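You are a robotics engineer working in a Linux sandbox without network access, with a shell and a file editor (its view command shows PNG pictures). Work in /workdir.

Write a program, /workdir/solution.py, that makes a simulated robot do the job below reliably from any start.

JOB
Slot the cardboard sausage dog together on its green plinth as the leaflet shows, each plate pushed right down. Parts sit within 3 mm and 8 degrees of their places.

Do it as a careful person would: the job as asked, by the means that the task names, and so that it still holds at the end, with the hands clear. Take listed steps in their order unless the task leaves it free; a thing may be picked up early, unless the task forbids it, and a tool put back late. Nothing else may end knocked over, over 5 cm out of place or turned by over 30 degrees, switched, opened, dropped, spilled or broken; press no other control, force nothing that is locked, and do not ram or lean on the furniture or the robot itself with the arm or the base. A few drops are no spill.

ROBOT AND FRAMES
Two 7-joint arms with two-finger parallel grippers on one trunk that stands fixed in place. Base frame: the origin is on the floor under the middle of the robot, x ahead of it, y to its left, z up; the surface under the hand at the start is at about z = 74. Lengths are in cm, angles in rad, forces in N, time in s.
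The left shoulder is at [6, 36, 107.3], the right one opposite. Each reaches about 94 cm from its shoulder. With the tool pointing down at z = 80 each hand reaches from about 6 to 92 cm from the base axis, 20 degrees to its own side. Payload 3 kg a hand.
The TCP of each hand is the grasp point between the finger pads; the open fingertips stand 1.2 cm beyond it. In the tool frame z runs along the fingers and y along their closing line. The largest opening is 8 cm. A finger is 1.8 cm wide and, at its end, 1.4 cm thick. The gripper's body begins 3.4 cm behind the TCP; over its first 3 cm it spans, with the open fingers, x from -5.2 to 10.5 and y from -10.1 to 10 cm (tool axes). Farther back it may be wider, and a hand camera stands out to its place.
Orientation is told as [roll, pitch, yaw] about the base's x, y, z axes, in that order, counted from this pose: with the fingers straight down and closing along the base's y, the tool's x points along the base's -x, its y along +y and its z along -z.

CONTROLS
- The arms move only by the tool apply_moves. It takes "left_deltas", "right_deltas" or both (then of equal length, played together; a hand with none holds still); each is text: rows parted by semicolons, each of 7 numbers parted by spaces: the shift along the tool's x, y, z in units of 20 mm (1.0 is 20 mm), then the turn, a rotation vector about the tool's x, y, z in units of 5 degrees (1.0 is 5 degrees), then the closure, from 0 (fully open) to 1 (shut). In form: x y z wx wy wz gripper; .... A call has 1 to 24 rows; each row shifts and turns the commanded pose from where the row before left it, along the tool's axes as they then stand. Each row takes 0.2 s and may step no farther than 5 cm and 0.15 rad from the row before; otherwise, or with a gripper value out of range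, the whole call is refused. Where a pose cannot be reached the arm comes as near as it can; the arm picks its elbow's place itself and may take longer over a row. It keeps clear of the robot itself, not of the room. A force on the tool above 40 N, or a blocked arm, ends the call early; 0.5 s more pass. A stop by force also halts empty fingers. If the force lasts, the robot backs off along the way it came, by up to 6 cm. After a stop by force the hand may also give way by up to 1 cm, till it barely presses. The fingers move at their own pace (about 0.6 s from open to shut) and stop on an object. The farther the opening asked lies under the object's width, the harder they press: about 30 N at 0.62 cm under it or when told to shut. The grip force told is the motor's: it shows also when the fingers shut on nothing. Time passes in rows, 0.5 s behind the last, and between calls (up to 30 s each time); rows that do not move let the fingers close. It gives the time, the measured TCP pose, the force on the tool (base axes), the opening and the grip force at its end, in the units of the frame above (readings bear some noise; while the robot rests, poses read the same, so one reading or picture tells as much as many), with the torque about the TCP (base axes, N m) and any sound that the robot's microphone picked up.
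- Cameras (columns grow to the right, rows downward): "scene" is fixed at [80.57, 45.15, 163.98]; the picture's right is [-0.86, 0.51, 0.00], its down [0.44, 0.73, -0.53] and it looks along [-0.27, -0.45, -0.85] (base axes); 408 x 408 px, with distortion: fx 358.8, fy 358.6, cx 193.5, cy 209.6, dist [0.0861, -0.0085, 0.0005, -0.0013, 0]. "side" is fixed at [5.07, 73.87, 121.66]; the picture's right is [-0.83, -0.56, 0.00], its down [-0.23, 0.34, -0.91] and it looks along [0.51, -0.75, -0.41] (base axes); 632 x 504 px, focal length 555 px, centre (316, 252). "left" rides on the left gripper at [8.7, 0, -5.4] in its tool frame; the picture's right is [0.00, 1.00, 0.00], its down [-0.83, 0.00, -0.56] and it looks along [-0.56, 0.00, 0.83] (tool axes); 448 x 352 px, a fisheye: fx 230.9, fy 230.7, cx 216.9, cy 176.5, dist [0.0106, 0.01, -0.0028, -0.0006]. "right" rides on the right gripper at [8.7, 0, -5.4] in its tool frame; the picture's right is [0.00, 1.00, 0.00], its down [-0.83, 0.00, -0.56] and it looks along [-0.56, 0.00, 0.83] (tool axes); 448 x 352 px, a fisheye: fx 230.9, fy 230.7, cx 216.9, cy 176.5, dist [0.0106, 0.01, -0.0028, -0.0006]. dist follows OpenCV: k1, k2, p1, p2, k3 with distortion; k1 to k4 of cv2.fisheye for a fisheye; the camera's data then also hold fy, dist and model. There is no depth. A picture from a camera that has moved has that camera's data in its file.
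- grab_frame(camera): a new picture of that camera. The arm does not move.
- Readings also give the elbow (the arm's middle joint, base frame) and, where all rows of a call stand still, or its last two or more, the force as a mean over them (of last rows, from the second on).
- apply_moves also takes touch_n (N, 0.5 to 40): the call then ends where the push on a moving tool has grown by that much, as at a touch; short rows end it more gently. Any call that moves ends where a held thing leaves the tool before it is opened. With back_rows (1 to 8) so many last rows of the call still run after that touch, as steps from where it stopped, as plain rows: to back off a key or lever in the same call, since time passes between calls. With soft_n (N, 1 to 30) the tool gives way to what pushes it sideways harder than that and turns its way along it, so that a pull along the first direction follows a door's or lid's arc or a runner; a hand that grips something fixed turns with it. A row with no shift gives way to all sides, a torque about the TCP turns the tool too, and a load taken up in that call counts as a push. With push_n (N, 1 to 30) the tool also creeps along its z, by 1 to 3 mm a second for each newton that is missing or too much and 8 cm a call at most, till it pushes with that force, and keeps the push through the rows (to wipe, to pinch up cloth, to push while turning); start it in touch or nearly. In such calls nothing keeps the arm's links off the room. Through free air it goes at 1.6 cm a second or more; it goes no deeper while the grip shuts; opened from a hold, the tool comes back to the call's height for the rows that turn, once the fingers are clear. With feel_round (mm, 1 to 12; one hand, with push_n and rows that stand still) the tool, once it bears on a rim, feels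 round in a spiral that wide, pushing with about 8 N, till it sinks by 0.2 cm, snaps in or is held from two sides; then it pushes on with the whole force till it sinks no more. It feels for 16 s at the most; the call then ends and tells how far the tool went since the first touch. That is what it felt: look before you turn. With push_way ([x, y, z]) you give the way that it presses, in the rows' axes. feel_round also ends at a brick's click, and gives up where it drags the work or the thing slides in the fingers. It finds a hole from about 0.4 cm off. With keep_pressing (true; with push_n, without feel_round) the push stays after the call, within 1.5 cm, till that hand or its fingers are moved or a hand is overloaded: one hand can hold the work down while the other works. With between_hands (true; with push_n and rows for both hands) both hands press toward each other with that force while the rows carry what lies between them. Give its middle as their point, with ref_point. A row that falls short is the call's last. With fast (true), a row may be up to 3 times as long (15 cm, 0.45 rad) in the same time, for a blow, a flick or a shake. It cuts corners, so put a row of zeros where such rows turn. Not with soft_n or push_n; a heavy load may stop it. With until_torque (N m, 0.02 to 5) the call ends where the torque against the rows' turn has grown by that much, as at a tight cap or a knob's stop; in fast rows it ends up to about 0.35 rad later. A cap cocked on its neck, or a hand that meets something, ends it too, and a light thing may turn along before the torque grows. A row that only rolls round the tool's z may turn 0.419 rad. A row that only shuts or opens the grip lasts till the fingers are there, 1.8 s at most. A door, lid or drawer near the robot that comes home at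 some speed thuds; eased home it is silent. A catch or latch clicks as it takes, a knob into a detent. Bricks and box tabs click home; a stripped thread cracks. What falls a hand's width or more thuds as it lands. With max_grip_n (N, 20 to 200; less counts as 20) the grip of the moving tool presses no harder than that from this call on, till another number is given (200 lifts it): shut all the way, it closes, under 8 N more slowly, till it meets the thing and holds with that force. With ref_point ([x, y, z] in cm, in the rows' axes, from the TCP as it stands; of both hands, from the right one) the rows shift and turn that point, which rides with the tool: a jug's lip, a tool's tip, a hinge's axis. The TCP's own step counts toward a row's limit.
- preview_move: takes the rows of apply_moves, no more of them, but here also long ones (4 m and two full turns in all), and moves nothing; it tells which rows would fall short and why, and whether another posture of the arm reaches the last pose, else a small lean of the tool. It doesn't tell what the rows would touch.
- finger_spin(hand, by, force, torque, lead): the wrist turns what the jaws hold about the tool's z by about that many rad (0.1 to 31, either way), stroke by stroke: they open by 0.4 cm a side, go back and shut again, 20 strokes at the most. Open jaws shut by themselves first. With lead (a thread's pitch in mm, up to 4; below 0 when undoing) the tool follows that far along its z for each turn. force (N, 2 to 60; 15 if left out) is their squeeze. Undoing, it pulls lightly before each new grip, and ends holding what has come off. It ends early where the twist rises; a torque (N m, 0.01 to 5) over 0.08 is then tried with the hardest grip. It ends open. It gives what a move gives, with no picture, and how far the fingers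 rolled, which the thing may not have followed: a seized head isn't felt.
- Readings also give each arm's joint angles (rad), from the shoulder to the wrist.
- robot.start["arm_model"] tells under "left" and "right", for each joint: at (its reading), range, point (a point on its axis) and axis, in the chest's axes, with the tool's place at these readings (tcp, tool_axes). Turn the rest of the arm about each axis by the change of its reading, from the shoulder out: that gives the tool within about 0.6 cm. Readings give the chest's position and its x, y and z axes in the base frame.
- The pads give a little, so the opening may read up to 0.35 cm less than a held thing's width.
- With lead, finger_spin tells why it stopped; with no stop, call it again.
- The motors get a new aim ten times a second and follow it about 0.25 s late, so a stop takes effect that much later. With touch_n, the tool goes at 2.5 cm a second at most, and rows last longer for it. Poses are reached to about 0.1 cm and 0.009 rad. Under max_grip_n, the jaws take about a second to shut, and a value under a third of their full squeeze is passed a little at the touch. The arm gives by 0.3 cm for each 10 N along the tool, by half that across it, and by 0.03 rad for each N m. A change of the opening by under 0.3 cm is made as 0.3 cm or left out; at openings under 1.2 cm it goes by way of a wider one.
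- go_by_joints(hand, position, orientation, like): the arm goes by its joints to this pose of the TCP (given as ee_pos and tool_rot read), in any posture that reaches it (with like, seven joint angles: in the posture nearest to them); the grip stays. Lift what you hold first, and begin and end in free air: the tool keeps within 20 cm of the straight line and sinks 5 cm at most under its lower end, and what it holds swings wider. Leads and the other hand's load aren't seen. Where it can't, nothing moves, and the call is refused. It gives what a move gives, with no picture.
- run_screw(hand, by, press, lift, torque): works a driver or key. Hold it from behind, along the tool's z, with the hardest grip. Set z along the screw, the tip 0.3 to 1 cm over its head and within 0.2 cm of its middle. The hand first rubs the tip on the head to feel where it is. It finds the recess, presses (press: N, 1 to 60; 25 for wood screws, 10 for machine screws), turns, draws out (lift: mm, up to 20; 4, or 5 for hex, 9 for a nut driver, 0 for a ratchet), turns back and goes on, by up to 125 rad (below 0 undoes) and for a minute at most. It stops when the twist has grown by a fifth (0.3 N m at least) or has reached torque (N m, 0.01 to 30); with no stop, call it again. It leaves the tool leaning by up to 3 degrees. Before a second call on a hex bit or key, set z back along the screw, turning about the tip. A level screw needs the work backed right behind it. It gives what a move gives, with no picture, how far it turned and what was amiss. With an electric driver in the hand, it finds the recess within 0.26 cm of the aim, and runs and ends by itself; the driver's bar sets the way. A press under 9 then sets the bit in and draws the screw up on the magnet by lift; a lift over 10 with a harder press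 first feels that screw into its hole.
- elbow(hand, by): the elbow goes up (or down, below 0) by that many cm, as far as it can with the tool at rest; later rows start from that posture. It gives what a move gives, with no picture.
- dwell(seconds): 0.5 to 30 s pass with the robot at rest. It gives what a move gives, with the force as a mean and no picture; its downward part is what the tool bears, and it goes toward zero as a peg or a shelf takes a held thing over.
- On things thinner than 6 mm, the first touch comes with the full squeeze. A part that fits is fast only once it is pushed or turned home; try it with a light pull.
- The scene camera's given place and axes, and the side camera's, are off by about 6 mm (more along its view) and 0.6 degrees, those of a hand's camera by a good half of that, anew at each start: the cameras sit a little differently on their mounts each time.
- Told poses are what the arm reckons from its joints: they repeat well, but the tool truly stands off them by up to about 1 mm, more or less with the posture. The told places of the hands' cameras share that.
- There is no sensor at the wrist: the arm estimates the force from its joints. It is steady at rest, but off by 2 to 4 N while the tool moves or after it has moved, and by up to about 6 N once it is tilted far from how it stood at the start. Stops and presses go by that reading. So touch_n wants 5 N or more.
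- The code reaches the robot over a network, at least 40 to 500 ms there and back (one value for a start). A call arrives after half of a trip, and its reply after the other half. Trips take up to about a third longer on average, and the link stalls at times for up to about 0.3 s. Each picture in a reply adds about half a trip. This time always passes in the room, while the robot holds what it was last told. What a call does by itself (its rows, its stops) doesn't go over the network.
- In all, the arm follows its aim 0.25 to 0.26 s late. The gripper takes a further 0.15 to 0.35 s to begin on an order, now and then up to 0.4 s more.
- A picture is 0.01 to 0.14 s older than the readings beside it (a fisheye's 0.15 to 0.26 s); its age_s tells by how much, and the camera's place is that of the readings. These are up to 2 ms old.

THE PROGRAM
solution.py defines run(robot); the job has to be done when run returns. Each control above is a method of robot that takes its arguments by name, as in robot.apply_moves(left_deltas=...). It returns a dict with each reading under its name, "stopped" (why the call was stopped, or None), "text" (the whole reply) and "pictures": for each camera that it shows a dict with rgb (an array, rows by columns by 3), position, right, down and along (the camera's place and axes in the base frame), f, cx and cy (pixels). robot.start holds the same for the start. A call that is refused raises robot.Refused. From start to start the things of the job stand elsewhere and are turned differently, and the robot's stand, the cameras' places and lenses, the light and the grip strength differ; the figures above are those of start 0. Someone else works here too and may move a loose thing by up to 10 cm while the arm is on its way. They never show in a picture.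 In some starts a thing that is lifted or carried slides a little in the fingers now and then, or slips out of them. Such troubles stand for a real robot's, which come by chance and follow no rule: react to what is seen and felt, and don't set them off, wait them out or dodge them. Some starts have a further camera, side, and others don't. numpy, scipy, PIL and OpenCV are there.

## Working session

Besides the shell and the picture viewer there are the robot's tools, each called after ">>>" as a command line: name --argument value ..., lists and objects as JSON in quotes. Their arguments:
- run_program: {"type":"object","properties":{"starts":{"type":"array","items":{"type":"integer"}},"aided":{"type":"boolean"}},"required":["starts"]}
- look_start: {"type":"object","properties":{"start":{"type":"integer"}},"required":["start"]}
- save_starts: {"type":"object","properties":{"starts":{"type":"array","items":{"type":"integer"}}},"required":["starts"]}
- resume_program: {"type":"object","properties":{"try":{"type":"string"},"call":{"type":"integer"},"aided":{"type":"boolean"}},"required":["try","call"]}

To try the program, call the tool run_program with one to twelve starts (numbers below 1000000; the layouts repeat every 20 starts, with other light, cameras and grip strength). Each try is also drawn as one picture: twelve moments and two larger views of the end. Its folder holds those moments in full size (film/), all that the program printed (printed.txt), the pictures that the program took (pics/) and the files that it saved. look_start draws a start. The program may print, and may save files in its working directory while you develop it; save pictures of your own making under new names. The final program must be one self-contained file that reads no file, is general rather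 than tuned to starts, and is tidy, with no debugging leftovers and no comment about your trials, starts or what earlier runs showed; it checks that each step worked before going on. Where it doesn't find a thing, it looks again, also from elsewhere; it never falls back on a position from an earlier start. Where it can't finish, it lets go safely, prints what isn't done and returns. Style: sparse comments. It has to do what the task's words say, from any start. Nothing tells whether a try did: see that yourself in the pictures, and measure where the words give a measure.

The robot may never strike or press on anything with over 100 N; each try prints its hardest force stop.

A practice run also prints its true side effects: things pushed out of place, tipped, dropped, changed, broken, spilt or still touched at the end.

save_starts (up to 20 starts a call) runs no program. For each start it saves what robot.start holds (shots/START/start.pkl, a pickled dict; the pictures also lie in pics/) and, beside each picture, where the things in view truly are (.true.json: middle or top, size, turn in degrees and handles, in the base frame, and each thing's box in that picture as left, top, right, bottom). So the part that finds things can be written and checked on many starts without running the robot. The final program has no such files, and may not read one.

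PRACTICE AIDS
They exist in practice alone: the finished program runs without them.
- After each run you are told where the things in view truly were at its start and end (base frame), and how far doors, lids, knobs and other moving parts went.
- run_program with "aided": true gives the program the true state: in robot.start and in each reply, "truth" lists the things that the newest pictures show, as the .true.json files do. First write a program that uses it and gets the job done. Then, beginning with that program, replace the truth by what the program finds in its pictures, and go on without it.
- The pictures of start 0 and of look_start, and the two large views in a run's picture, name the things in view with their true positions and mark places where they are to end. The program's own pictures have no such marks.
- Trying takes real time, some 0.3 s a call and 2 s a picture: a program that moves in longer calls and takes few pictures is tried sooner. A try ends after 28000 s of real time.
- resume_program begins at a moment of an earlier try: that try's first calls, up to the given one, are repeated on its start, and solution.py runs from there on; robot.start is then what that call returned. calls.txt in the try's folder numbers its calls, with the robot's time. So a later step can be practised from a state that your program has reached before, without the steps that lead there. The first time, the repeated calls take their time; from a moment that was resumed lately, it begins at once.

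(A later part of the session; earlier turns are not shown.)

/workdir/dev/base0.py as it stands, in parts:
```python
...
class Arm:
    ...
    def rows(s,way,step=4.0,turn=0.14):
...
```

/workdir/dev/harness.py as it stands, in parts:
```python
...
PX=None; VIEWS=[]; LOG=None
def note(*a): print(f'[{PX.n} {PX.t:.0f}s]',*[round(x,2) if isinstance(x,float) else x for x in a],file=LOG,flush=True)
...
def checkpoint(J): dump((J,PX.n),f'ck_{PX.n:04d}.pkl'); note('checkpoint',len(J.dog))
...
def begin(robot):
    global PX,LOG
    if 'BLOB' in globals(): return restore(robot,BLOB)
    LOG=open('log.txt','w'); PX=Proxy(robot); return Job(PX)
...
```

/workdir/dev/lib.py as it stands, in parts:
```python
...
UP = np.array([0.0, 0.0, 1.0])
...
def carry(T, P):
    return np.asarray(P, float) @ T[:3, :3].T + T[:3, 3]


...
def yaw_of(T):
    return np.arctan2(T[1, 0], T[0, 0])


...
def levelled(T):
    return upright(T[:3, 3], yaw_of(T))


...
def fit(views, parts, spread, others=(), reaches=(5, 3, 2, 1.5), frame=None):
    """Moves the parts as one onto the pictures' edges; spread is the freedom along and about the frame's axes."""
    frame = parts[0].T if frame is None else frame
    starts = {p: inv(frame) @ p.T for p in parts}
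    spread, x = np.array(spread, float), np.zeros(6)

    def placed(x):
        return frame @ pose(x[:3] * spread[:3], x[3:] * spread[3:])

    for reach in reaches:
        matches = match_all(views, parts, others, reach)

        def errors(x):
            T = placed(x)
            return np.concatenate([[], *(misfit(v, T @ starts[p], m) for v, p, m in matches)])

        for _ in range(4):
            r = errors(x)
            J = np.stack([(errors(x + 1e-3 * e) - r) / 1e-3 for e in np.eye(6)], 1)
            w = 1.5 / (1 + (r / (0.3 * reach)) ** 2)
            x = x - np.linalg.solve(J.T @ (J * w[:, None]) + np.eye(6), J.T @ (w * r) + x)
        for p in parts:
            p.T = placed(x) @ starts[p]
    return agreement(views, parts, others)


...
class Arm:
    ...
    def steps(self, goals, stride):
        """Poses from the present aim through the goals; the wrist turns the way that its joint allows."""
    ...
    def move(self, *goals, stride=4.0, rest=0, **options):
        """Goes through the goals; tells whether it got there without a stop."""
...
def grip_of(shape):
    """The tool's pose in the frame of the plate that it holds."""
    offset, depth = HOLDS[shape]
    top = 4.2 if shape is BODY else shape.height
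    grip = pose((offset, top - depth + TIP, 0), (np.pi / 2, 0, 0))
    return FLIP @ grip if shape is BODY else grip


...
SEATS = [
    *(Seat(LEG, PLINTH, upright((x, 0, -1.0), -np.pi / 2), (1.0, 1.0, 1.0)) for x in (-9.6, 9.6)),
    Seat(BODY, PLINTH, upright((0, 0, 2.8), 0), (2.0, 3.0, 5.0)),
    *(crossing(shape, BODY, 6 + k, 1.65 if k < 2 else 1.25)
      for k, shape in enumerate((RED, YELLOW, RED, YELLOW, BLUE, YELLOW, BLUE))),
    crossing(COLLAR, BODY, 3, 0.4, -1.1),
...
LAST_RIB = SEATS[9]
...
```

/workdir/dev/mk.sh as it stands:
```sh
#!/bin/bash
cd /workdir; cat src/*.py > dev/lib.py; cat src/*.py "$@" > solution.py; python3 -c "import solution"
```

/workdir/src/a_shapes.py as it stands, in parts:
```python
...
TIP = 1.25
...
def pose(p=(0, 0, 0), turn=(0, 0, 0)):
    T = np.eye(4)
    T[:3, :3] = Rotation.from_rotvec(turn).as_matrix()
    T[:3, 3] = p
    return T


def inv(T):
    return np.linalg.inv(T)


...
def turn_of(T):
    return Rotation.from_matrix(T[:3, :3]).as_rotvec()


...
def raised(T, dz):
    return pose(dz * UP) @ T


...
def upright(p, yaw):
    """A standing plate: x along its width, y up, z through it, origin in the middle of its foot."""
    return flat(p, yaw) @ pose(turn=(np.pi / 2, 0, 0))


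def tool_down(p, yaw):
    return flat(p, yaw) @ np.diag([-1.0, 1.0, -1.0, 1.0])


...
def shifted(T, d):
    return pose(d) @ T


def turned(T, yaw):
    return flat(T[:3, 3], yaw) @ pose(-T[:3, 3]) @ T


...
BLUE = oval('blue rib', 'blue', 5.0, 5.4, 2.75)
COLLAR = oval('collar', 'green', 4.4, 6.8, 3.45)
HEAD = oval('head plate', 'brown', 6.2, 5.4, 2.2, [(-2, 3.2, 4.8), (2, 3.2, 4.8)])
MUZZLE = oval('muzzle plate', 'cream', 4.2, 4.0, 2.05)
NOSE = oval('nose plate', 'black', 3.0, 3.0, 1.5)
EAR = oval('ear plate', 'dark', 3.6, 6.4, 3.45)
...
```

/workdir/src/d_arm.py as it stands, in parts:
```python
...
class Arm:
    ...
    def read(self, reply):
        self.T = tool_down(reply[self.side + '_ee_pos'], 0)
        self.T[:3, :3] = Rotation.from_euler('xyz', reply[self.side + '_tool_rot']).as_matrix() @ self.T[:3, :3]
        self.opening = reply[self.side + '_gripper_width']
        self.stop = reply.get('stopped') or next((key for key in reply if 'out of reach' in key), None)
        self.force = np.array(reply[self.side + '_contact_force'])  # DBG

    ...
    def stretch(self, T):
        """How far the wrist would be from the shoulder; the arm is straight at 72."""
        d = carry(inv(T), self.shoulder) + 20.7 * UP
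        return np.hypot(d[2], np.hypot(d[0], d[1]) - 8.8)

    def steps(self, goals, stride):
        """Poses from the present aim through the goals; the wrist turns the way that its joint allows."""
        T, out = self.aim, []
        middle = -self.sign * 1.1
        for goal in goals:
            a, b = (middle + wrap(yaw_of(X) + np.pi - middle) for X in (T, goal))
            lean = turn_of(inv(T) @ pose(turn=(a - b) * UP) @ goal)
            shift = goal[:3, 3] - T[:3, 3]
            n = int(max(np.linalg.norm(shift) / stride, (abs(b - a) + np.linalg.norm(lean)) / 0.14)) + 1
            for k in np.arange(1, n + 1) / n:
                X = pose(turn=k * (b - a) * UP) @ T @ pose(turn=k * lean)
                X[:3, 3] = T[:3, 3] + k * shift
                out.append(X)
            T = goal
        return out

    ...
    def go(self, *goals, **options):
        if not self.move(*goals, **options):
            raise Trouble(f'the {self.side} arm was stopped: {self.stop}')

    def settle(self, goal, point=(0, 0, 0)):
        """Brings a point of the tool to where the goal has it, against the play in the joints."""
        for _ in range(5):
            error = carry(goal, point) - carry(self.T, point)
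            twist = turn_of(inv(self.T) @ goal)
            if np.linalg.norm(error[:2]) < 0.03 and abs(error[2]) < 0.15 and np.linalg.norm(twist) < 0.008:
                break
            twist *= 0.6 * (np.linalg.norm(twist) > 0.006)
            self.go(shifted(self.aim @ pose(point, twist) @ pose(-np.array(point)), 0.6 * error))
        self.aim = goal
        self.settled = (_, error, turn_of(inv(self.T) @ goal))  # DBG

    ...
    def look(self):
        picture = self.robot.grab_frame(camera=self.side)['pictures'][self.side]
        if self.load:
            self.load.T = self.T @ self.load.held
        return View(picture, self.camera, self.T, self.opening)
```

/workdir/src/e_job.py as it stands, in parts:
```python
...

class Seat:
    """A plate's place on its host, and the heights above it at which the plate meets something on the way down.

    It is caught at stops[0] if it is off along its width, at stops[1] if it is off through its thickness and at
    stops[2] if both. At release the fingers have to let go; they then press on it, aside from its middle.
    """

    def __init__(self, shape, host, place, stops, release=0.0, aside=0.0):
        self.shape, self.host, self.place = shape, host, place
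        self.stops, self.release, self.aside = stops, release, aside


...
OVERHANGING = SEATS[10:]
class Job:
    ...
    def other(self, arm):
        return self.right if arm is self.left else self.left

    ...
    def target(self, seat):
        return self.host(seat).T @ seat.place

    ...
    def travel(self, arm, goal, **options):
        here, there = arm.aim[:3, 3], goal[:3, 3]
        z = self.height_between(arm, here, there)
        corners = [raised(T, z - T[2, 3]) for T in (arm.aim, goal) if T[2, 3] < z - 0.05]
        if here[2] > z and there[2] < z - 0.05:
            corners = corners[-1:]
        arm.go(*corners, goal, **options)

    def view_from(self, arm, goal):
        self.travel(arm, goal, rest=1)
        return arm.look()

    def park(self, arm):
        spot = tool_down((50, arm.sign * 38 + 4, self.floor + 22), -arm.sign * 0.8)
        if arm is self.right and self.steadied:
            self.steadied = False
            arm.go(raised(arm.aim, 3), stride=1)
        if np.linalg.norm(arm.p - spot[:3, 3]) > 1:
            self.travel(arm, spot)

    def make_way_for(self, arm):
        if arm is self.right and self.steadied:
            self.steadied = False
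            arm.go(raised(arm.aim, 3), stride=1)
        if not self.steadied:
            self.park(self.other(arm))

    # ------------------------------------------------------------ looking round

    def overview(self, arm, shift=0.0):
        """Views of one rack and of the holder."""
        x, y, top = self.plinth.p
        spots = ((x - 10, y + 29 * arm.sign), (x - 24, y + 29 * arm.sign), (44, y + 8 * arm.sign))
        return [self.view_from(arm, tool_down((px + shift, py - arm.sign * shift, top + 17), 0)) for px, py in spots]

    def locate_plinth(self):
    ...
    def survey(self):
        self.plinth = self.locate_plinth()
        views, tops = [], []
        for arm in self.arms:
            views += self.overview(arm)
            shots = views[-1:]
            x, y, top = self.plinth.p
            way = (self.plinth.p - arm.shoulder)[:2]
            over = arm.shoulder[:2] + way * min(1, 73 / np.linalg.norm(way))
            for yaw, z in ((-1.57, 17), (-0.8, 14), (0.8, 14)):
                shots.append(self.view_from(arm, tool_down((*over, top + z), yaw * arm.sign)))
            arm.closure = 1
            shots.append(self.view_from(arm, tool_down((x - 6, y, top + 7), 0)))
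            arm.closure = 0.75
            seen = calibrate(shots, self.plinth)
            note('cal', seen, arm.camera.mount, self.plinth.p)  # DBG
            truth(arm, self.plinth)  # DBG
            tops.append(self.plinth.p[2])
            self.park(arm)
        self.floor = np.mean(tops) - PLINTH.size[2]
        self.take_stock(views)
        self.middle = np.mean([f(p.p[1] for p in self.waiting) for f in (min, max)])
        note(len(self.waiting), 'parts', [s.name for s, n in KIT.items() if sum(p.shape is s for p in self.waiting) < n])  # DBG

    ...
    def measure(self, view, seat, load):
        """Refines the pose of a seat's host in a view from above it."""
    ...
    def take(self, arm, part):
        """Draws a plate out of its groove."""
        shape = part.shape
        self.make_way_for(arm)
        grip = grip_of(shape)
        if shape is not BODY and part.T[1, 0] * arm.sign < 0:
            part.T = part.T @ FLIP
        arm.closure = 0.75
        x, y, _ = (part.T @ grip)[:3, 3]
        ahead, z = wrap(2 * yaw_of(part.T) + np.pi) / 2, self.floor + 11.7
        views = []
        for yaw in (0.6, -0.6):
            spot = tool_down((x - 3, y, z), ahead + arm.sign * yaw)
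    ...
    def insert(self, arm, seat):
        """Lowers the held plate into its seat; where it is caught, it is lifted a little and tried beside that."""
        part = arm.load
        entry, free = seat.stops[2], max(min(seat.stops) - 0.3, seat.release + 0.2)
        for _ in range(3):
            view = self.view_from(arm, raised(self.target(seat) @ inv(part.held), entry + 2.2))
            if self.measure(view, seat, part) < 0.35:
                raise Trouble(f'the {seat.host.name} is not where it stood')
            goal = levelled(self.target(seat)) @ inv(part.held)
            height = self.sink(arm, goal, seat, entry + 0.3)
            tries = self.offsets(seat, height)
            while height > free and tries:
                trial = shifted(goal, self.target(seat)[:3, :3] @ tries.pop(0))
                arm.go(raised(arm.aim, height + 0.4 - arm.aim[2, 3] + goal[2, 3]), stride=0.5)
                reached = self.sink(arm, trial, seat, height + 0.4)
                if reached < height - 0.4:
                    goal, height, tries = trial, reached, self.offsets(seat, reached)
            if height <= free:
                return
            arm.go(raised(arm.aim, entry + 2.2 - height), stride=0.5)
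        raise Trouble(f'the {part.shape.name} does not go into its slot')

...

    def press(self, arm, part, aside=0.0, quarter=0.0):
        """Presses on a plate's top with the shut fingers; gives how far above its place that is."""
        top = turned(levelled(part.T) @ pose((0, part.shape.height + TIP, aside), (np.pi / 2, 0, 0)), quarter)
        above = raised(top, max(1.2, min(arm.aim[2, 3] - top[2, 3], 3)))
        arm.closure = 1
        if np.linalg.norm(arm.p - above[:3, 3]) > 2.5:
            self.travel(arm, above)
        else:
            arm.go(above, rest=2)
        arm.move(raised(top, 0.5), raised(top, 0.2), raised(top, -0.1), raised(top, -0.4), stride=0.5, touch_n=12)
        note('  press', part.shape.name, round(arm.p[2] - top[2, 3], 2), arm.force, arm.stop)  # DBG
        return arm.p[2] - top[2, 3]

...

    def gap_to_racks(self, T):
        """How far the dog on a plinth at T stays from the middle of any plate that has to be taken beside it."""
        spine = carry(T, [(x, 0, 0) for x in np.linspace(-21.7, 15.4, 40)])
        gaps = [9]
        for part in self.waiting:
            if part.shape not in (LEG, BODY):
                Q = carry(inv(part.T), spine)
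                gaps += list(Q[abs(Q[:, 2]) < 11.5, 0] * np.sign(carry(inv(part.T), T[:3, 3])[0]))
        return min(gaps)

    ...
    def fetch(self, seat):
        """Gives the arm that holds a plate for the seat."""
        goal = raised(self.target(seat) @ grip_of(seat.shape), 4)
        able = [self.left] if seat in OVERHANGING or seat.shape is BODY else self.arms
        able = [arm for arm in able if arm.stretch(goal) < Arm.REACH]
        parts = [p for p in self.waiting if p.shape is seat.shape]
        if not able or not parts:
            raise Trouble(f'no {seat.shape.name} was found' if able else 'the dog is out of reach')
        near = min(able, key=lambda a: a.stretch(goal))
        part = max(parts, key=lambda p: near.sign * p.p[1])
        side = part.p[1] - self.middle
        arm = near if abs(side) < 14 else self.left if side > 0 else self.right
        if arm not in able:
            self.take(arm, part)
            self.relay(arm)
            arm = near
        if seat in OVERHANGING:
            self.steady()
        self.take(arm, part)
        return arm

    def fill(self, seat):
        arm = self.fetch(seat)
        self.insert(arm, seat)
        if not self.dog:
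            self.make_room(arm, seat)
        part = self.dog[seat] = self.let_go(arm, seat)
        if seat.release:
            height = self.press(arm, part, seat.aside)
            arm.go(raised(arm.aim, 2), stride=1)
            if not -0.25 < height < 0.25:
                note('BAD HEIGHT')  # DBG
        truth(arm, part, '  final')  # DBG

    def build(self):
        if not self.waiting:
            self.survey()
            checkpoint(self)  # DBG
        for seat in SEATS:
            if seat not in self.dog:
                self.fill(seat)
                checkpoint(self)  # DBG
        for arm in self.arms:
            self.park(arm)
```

View /tmp/a.png

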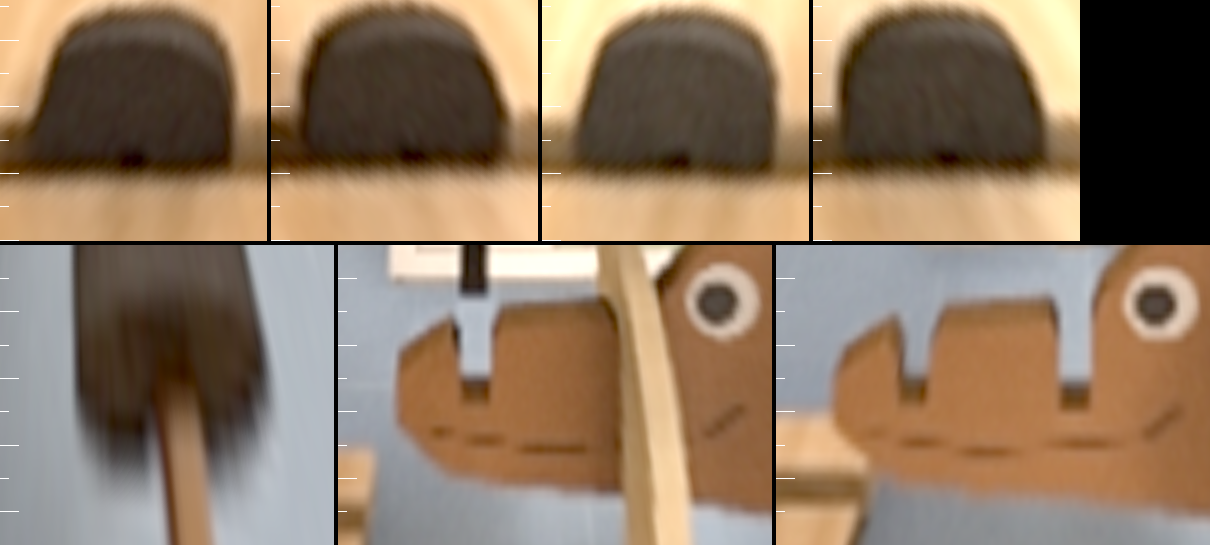

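```bash
cd /workdir && sed -i "s/'black', 3.0, 3.0, 1.5)/'black', 3.0, 3.0, 1.25)/; s/'cream', 4.2, 4.0, 2.05)/'cream', 4.2, 4.0, 1.95)/; s/'green', 4.4, 6.8, 3.45)/'green', 4.4, 6.8, 3.37)/; s/'brown', 6.2, 5.4, 2.2,/'brown', 6.2, 5.4, 2.17,/" src/a_shapes.py && cat > dev/t_f.py <<'E'

def preview(arm,*goals,stride=1):
    T=arm.aim; rows=[]
    for X in arm.steps(goals,stride)[:24]:
        d=inv(T)@X; T=X
        rows.append(' '.join(f'{v:.5f}' for v in (*d[:3, 3] / 2, *np.degrees(turn_of(d)) / 5, arm.closure)))
    return arm.robot.preview_move(**{arm.side+'_deltas':'; '.join(rows)})
def run(robot):
    import re
    J=begin(robot); J.floor=74.6+4; L,R=J.arms; R.closure=L.closure=1; first=True
    for P,yaw in (((61,-4.3),-52),((61.6,3.2),-116),((68,13),-90)):
        B=upright((*P,J.floor+4.2),np.radians(yaw))
        L.move(tool_down((55,42,103),0))
        rib=B@LAST_RIB.place
        hover=raised(B@SEATS[10].place@grip_of(COLLAR),8)
        away=shifted(hover,-8*B[:3,0])
        R.move(tool_down((*rib[:2,3],100),np.radians(yaw+180))); L.move(raised(away,3))
        for q,lean in ((90,0),(90,15),(50,22),(125,18)):
            top=turned(rib@pose((0,5.4+TIP,0),(np.pi/2,0,0)),np.radians(q))@pose(turn=(0,-np.radians(lean),0))
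            ok=R.move(top); out=[]
            for h in (3,0,-7):
                L.move(raised(away,h))
                r=preview(L,raised(shifted(hover,12*B[:3,0]),h))
                if first: print(r['text'][:900]); print([k for k in r]); first=False
                out.append(r['text'][:110].replace('\n',' '))
            print(P,q,lean,ok,top[:3,2]@B[:3,0],[re.findall(r'\d+',o)[:2] for o in out])
E
dev/mk.sh dev/harness.py dev/t_f.py
```

```text
(no output)
```

>>> run_program --starts '[0]'

```text
start 0: the program ran to its end; ended at 81 s after 93 calls; force stops 0; side effects: none; picture: runs/017_start0/film.png
truly, at the start (base frame, cm): green plinth middle [64.2, 1.5, 75.3], turned -90.0 degrees; body plate middle [49.2, 3.5, 79.8], turned -90.0 degrees; leg plate middle [69.6, 36.9, 79.4], turned -90.0 degrees; leg plate middle [69.9, -21.1, 79.4], turned -90.0 degrees; red rib middle [62.3, 28.1, 78.2], turned -90.0 degrees; yellow rib middle [54.9, 28.0, 77.9], turned -90.0 degrees; red rib middle [62.5, -29.9, 78.2], turned -90.0 degrees; yellow rib middle [55.1, -30.0, 77.9], turned -90.0 degrees; blue rib middle [47.7, -21.2, 77.7], turned -90.0 degrees; yellow rib middle [47.7, -30.0, 77.9], turned -90.0 degrees; blue rib middle [55.1, -21.2, 77.7], turned -90.0 degrees; green collar middle [62.2, 36.9, 78.4], turned -90.0 degrees; head plate middle [69.7, 28.1, 77.7], turned -90.0 degrees; muzzle plate middle [47.5, 28.0, 77.0], turned -90.0 degrees; nose plate middle [47.4, 36.8, 76.5], turned -90.0 degrees; ear plate middle [54.8, 36.8, 78.2], turned -90.0 degrees
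truly, at the end (base frame, cm): green plinth middle [64.2, 1.5, 75.3], turned -90.0 degrees; body plate middle [49.2, 3.5, 79.8], turned -90.0 degrees; leg plate middle [69.6, 36.9, 79.4], turned -90.0 degrees; leg plate middle [69.9, -21.1, 79.4], turned -90.0 degrees; red rib middle [62.3, 28.1, 78.2], turned -90.0 degrees; yellow rib middle [54.9, 28.0, 77.9], turned -90.0 degrees; red rib middle [62.5, -29.9, 78.2], turned -90.0 degrees; yellow rib middle [55.1, -30.0, 77.9], turned -90.0 degrees; blue rib middle [47.7, -21.2, 77.7], turned -90.0 degrees; yellow rib middle [47.7, -30.0, 77.9], turned -90.0 degrees; blue rib middle [55.1, -21.2, 77.7], turned -90.0 degrees; green collar middle [62.2, 36.9, 78.4], turned -90.0 degrees; head plate middle [69.7, 28.1, 77.7], turned -90.0 degrees; muzzle plate middle [47.5, 28.0, 77.0], turned -90.0 degrees; nose plate middle [47.4, 36.8, 76.5], turned -90.0 degrees; ear plate middle [54.8, 36.8, 78.2], turned -90.0 degrees
left hand would fall short: row 7, 8, 9, 10, 11, 12, 13, 14, 15, 16, 17, 18, 19, 20, 21 (row 7: the arm would meet the other arm; short by 0.5 cm and 0.0 rad; no clear posture reaches the last pose from here)
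['stopped', 'text', 'left hand would fall short', 'pictures']
(61, -4.3) 90 0 True 2.2204460492503136e-16 [['7', '8'], ['9', '10'], ['12', '13']]
(61, -4.3) 90 15 True -0.2588190451025206 [['10', '11'], ['12', '13'], ['15', '16']]
(61, -4.3) 50 22 True -0.2869652992419899 [['13', '14'], ['16', '17'], ['16', '17']]
(61, -4.3) 125 18 True -0.2531319026622778 [['9', '10'], ['11', '12'], ['15', '16']]
(61.6, 3.2) 90 0 True 2.2204460492503128e-16 [['14', '15'], ['14', '15'], ['20', '21']]
(61.6, 3.2) 90 15 True -0.25881904510252046 [['18', '19'], ['18', '19'], []]
(61.6, 3.2) 50 22 True -0.28696529924198977 [['19', '20'], ['19', '20'], []]
(61.6, 3.2) 125 18 True -0.25313190266227775 [['19', '20'], ['20', '21'], []]
(68, 13) 90 0 True 2.220446049250313e-16 [['14', '15'], ['14', '15'], ['20', '21']]
(68, 13) 90 15 True -0.2588190451025205 [['18', '19'], ['18', '19'], []]
(68, 13) 50 22 True -0.2869652992419898 [['19', '20'], ['19', '20'], []]
(68, 13) 125 18 True -0.2531319026622778 [['19', '20'], ['20', '21'], []]
```

```bash
cd /workdir && python3 - <<'E'
p='src/d_arm.py'; s=open(p).read()
s=s.replace("for _ in range(5):\n            error","for _ in range(4):\n            error").replace("< 0.03 and abs(error[2]) < 0.15","< 0.045 and abs(error[2]) < 0.12")
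s=s.replace('''    def steps(self''','''    def within_reach(self, T, stretch=67):
        """The pose, drawn in towards the shoulder as far as need be."""
        way = (self.shoulder - T[:3, 3]) * (1, 1, 0)
        while self.stretch(T) > stretch:
            T = shifted(T, way / np.linalg.norm(way))
        return T

    def steps(self''')
open(p,'w').write(s)
p='src/e_job.py'; s=open(p).read()
a=s.index("    def park(self"); b=s.index("    # ------------------------------------------------------------ looking round")
s=s[:a]+'''    def unsteady(self):
        if self.steadied:
            self.steadied = False
            T = self.right.aim
            self.right.go(raised(T, 2), tool_down(T[:3, 3] + 4 * UP, yaw_of(T) + np.pi), stride=1)

    def park(self, arm):
        if arm is self.right:
            self.unsteady()
        spot = tool_down((50, arm.sign * 38 + 4, self.floor + 22), -arm.sign * 0.8)
        if np.linalg.norm(arm.p - spot[:3, 3]) > 1:
            self.travel(arm, spot)

    def side_of(self, p):
        """The arm on whose side of the table a place lies, or None for the middle."""
        y = p[1] - self.middle
        return None if abs(y) < 15 else self.left if y > 0 else self.right

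    def make_way(self, arm, p):
        """Clears the other hand away for work at a place; the steadying hand stays if it is far enough."""
        if arm is self.right:
            self.unsteady()
        if not self.steadied or self.side_of(p) is not self.left:
            self.park(self.other(arm))

'''+s[b:]
s=s.replace('''            way = (self.plinth.p - arm.shoulder)[:2]
            over = arm.shoulder[:2] + way * min(1, 73 / np.linalg.norm(way))
            for yaw, z in ((-1.57, 17), (-0.8, 14), (0.8, 14)):
                shots.append(self.view_from(arm, tool_down((*over, top + z), yaw * arm.sign)))
''','''            for yaw, z in ((-1.57, 17), (-0.8, 14), (0.8, 14)):
                shots.append(self.view_from(arm, arm.within_reach(tool_down((x, y, top + z), yaw * arm.sign), 65)))
''')
s=s.replace("        self.make_way_for(arm)\n        grip =","        self.make_way(arm, part.p)\n        grip =")
a=s.index("    def press(self"); b=s.index("    def gap_to_racks(")
s=s[:a]+'''    def press(self, arm, top):
        """Bears down with the shut fingers where they should meet a plate; gives how far above that they stay."""
        arm.closure = 1
        arm.go(raised(top, 1.2), rest=2)
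        arm.move(*(raised(top, z) for z in (0.5, 0.2, -0.1, -0.4)), stride=0.5, touch_n=12)
        note('  press', round(arm.p[2] - top[2, 3], 2), arm.force, arm.stop)  # DBG
        return arm.p[2] - top[2, 3]

    def steady(self):
        """The right hand bears on the last rib, so that work on the overhanging head does not tip the dog."""
        if self.steadied:
            return
        if not self.left.load:
            self.park(self.left)
        top = turned(top_of(self.dog[LAST_RIB]), 0.87)
        self.right.closure = 1
        self.travel(self.right, raised(top, 3.5))
        self.press(self.right, top @ pose((0, 0, TIP), (0, -0.38, 0)) @ pose((-0.9, 0, -TIP)))
        self.steadied = True

'''+s[b:]
s=s.replace('''class Seat:''','''def top_of(part, aside=0.0):
    """The tool's pose with its fingertips on a standing plate."""
    return levelled(part.T) @ pose((0, part.shape.height + TIP, aside), (np.pi / 2, 0, 0))


class Seat:''')
s=s.replace('''            view = self.view_from(arm, raised(self.target(seat) @ inv(part.held), entry + 2.2))
            if self.measure(view, seat, part) < 0.35:''','''            self.travel(arm, raised(self.target(seat) @ inv(part.held), entry + 2.2), rest=1)
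            if seat in OVERHANGING:
                self.steady()
            if self.measure(arm.look(), seat, part) < 0.35:''')
s=s.replace('''        side = part.p[1] - self.middle
        arm = near if abs(side) < 14 else self.left if side > 0 else self.right
''','''        arm = self.side_of(part.p) or near
''')
s=s.replace("        if seat in OVERHANGING:\n            self.steady()\n        self.take","        if seat in OVERHANGING and self.side_of(part.p):\n            self.steady()\n        self.take")
s=s.replace("height = self.press(arm, part, seat.aside)","height = self.press(arm, top_of(part, seat.aside))")
s=s.replace('''        for arm in self.arms:
            self.park(arm)
''','''        self.park(self.right)
        self.inspect()
        self.park(self.left)
''') if s.endswith('''        for arm in self.arms:
            self.park(arm)
''') else s
s=s.replace('''    def build(self):''','''    def inspect(self):
        body, arm = self.dog[SEATS[2]], self.left
        arm.closure = 0
        spots = [tool_down(carry(body.T, (x, 13, 2)), yaw_of(body.T) + np.pi / 2 + yaw)
                 for x, yaw in ((-17, -0.9), (-12, 0.8), (-3, -0.8), (3, 0.8))]
        views = [self.view_from(arm, arm.within_reach(T)) for T in spots]
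        note('inspect', fit(views, [body], (0.2, 0.1, 0.2, 0.02, 0.02, 0.005), self.plates))  # DBG
        for seat, part in self.dog.items():
            if part is not body:
                part.T = before = self.target(seat)
                seen = fit(views, [part], (0.1, 0.2, 0.1, 0.02, 0.05, 0.02), self.plates, (3, 2, 1.5), part.T @ pose((0, 3, 0)))
                note('  ', part.shape.name, seen, (inv(before) @ part.T @ pose((0, 3, 0)))[:3, 3] - (0, 3, 0), turn_of(inv(before) @ part.T) * 57.3)  # DBG

    def views_round(self, arm, p):
        """Views of a place from several sides."""
        self.make_way(arm, p)
        arm.closure = 0
        spots = [tool_down((p[0] + dx, p[1], self.floor + 16), yaw * arm.sign)
                 for dx, yaw in ((0, -1.5), (-7, -0.3), (0, 1.2), (5, 0))]
        return [self.view_from(arm, arm.within_reach(T)) for T in spots]

    def build(self):''')
open(p,'w').write(s)
E
tail -16 src/e_job.py; grep -n "self.park(arm)" src/e_job.py
cat > dev/t_full.py <<'E'

def run(robot):
    J=begin(robot)
    try:
        J.build(); print('DONE',PX.n,PX.t)
    except Exception as e:
        note('EXC',repr(e),traceback.format_exc()[-600:]); print('FAILED at',len(J.dog),PX.n,repr(e)[:120])
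        checkpoint(J)
        if isinstance(e,Dropped):
            part=e.args[1]; arm=min(J.arms,key=lambda a:np.linalg.norm(a.p-part.p))
            note('drop at',part.p,arm.side); J.views_round(arm,part.p); checkpoint(J)
        for t in PX.truth: note(t)
E
dev/mk.sh dev/harness.py dev/t_full.py
```

```text
        arm.closure = 0
        spots = [tool_down((p[0] + dx, p[1], self.floor + 16), yaw * arm.sign)
                 for dx, yaw in ((0, -1.5), (-7, -0.3), (0, 1.2), (5, 0))]
        return [self.view_from(arm, arm.within_reach(T)) for T in spots]

    def build(self):
        if not self.waiting:
            self.survey()
            checkpoint(self)  # DBG
        for seat in SEATS:
            if seat not in self.dog:
                self.fill(seat)
                checkpoint(self)  # DBG
        self.park(self.right)
        self.inspect()
        self.park(self.left)
165:            self.park(arm)
```

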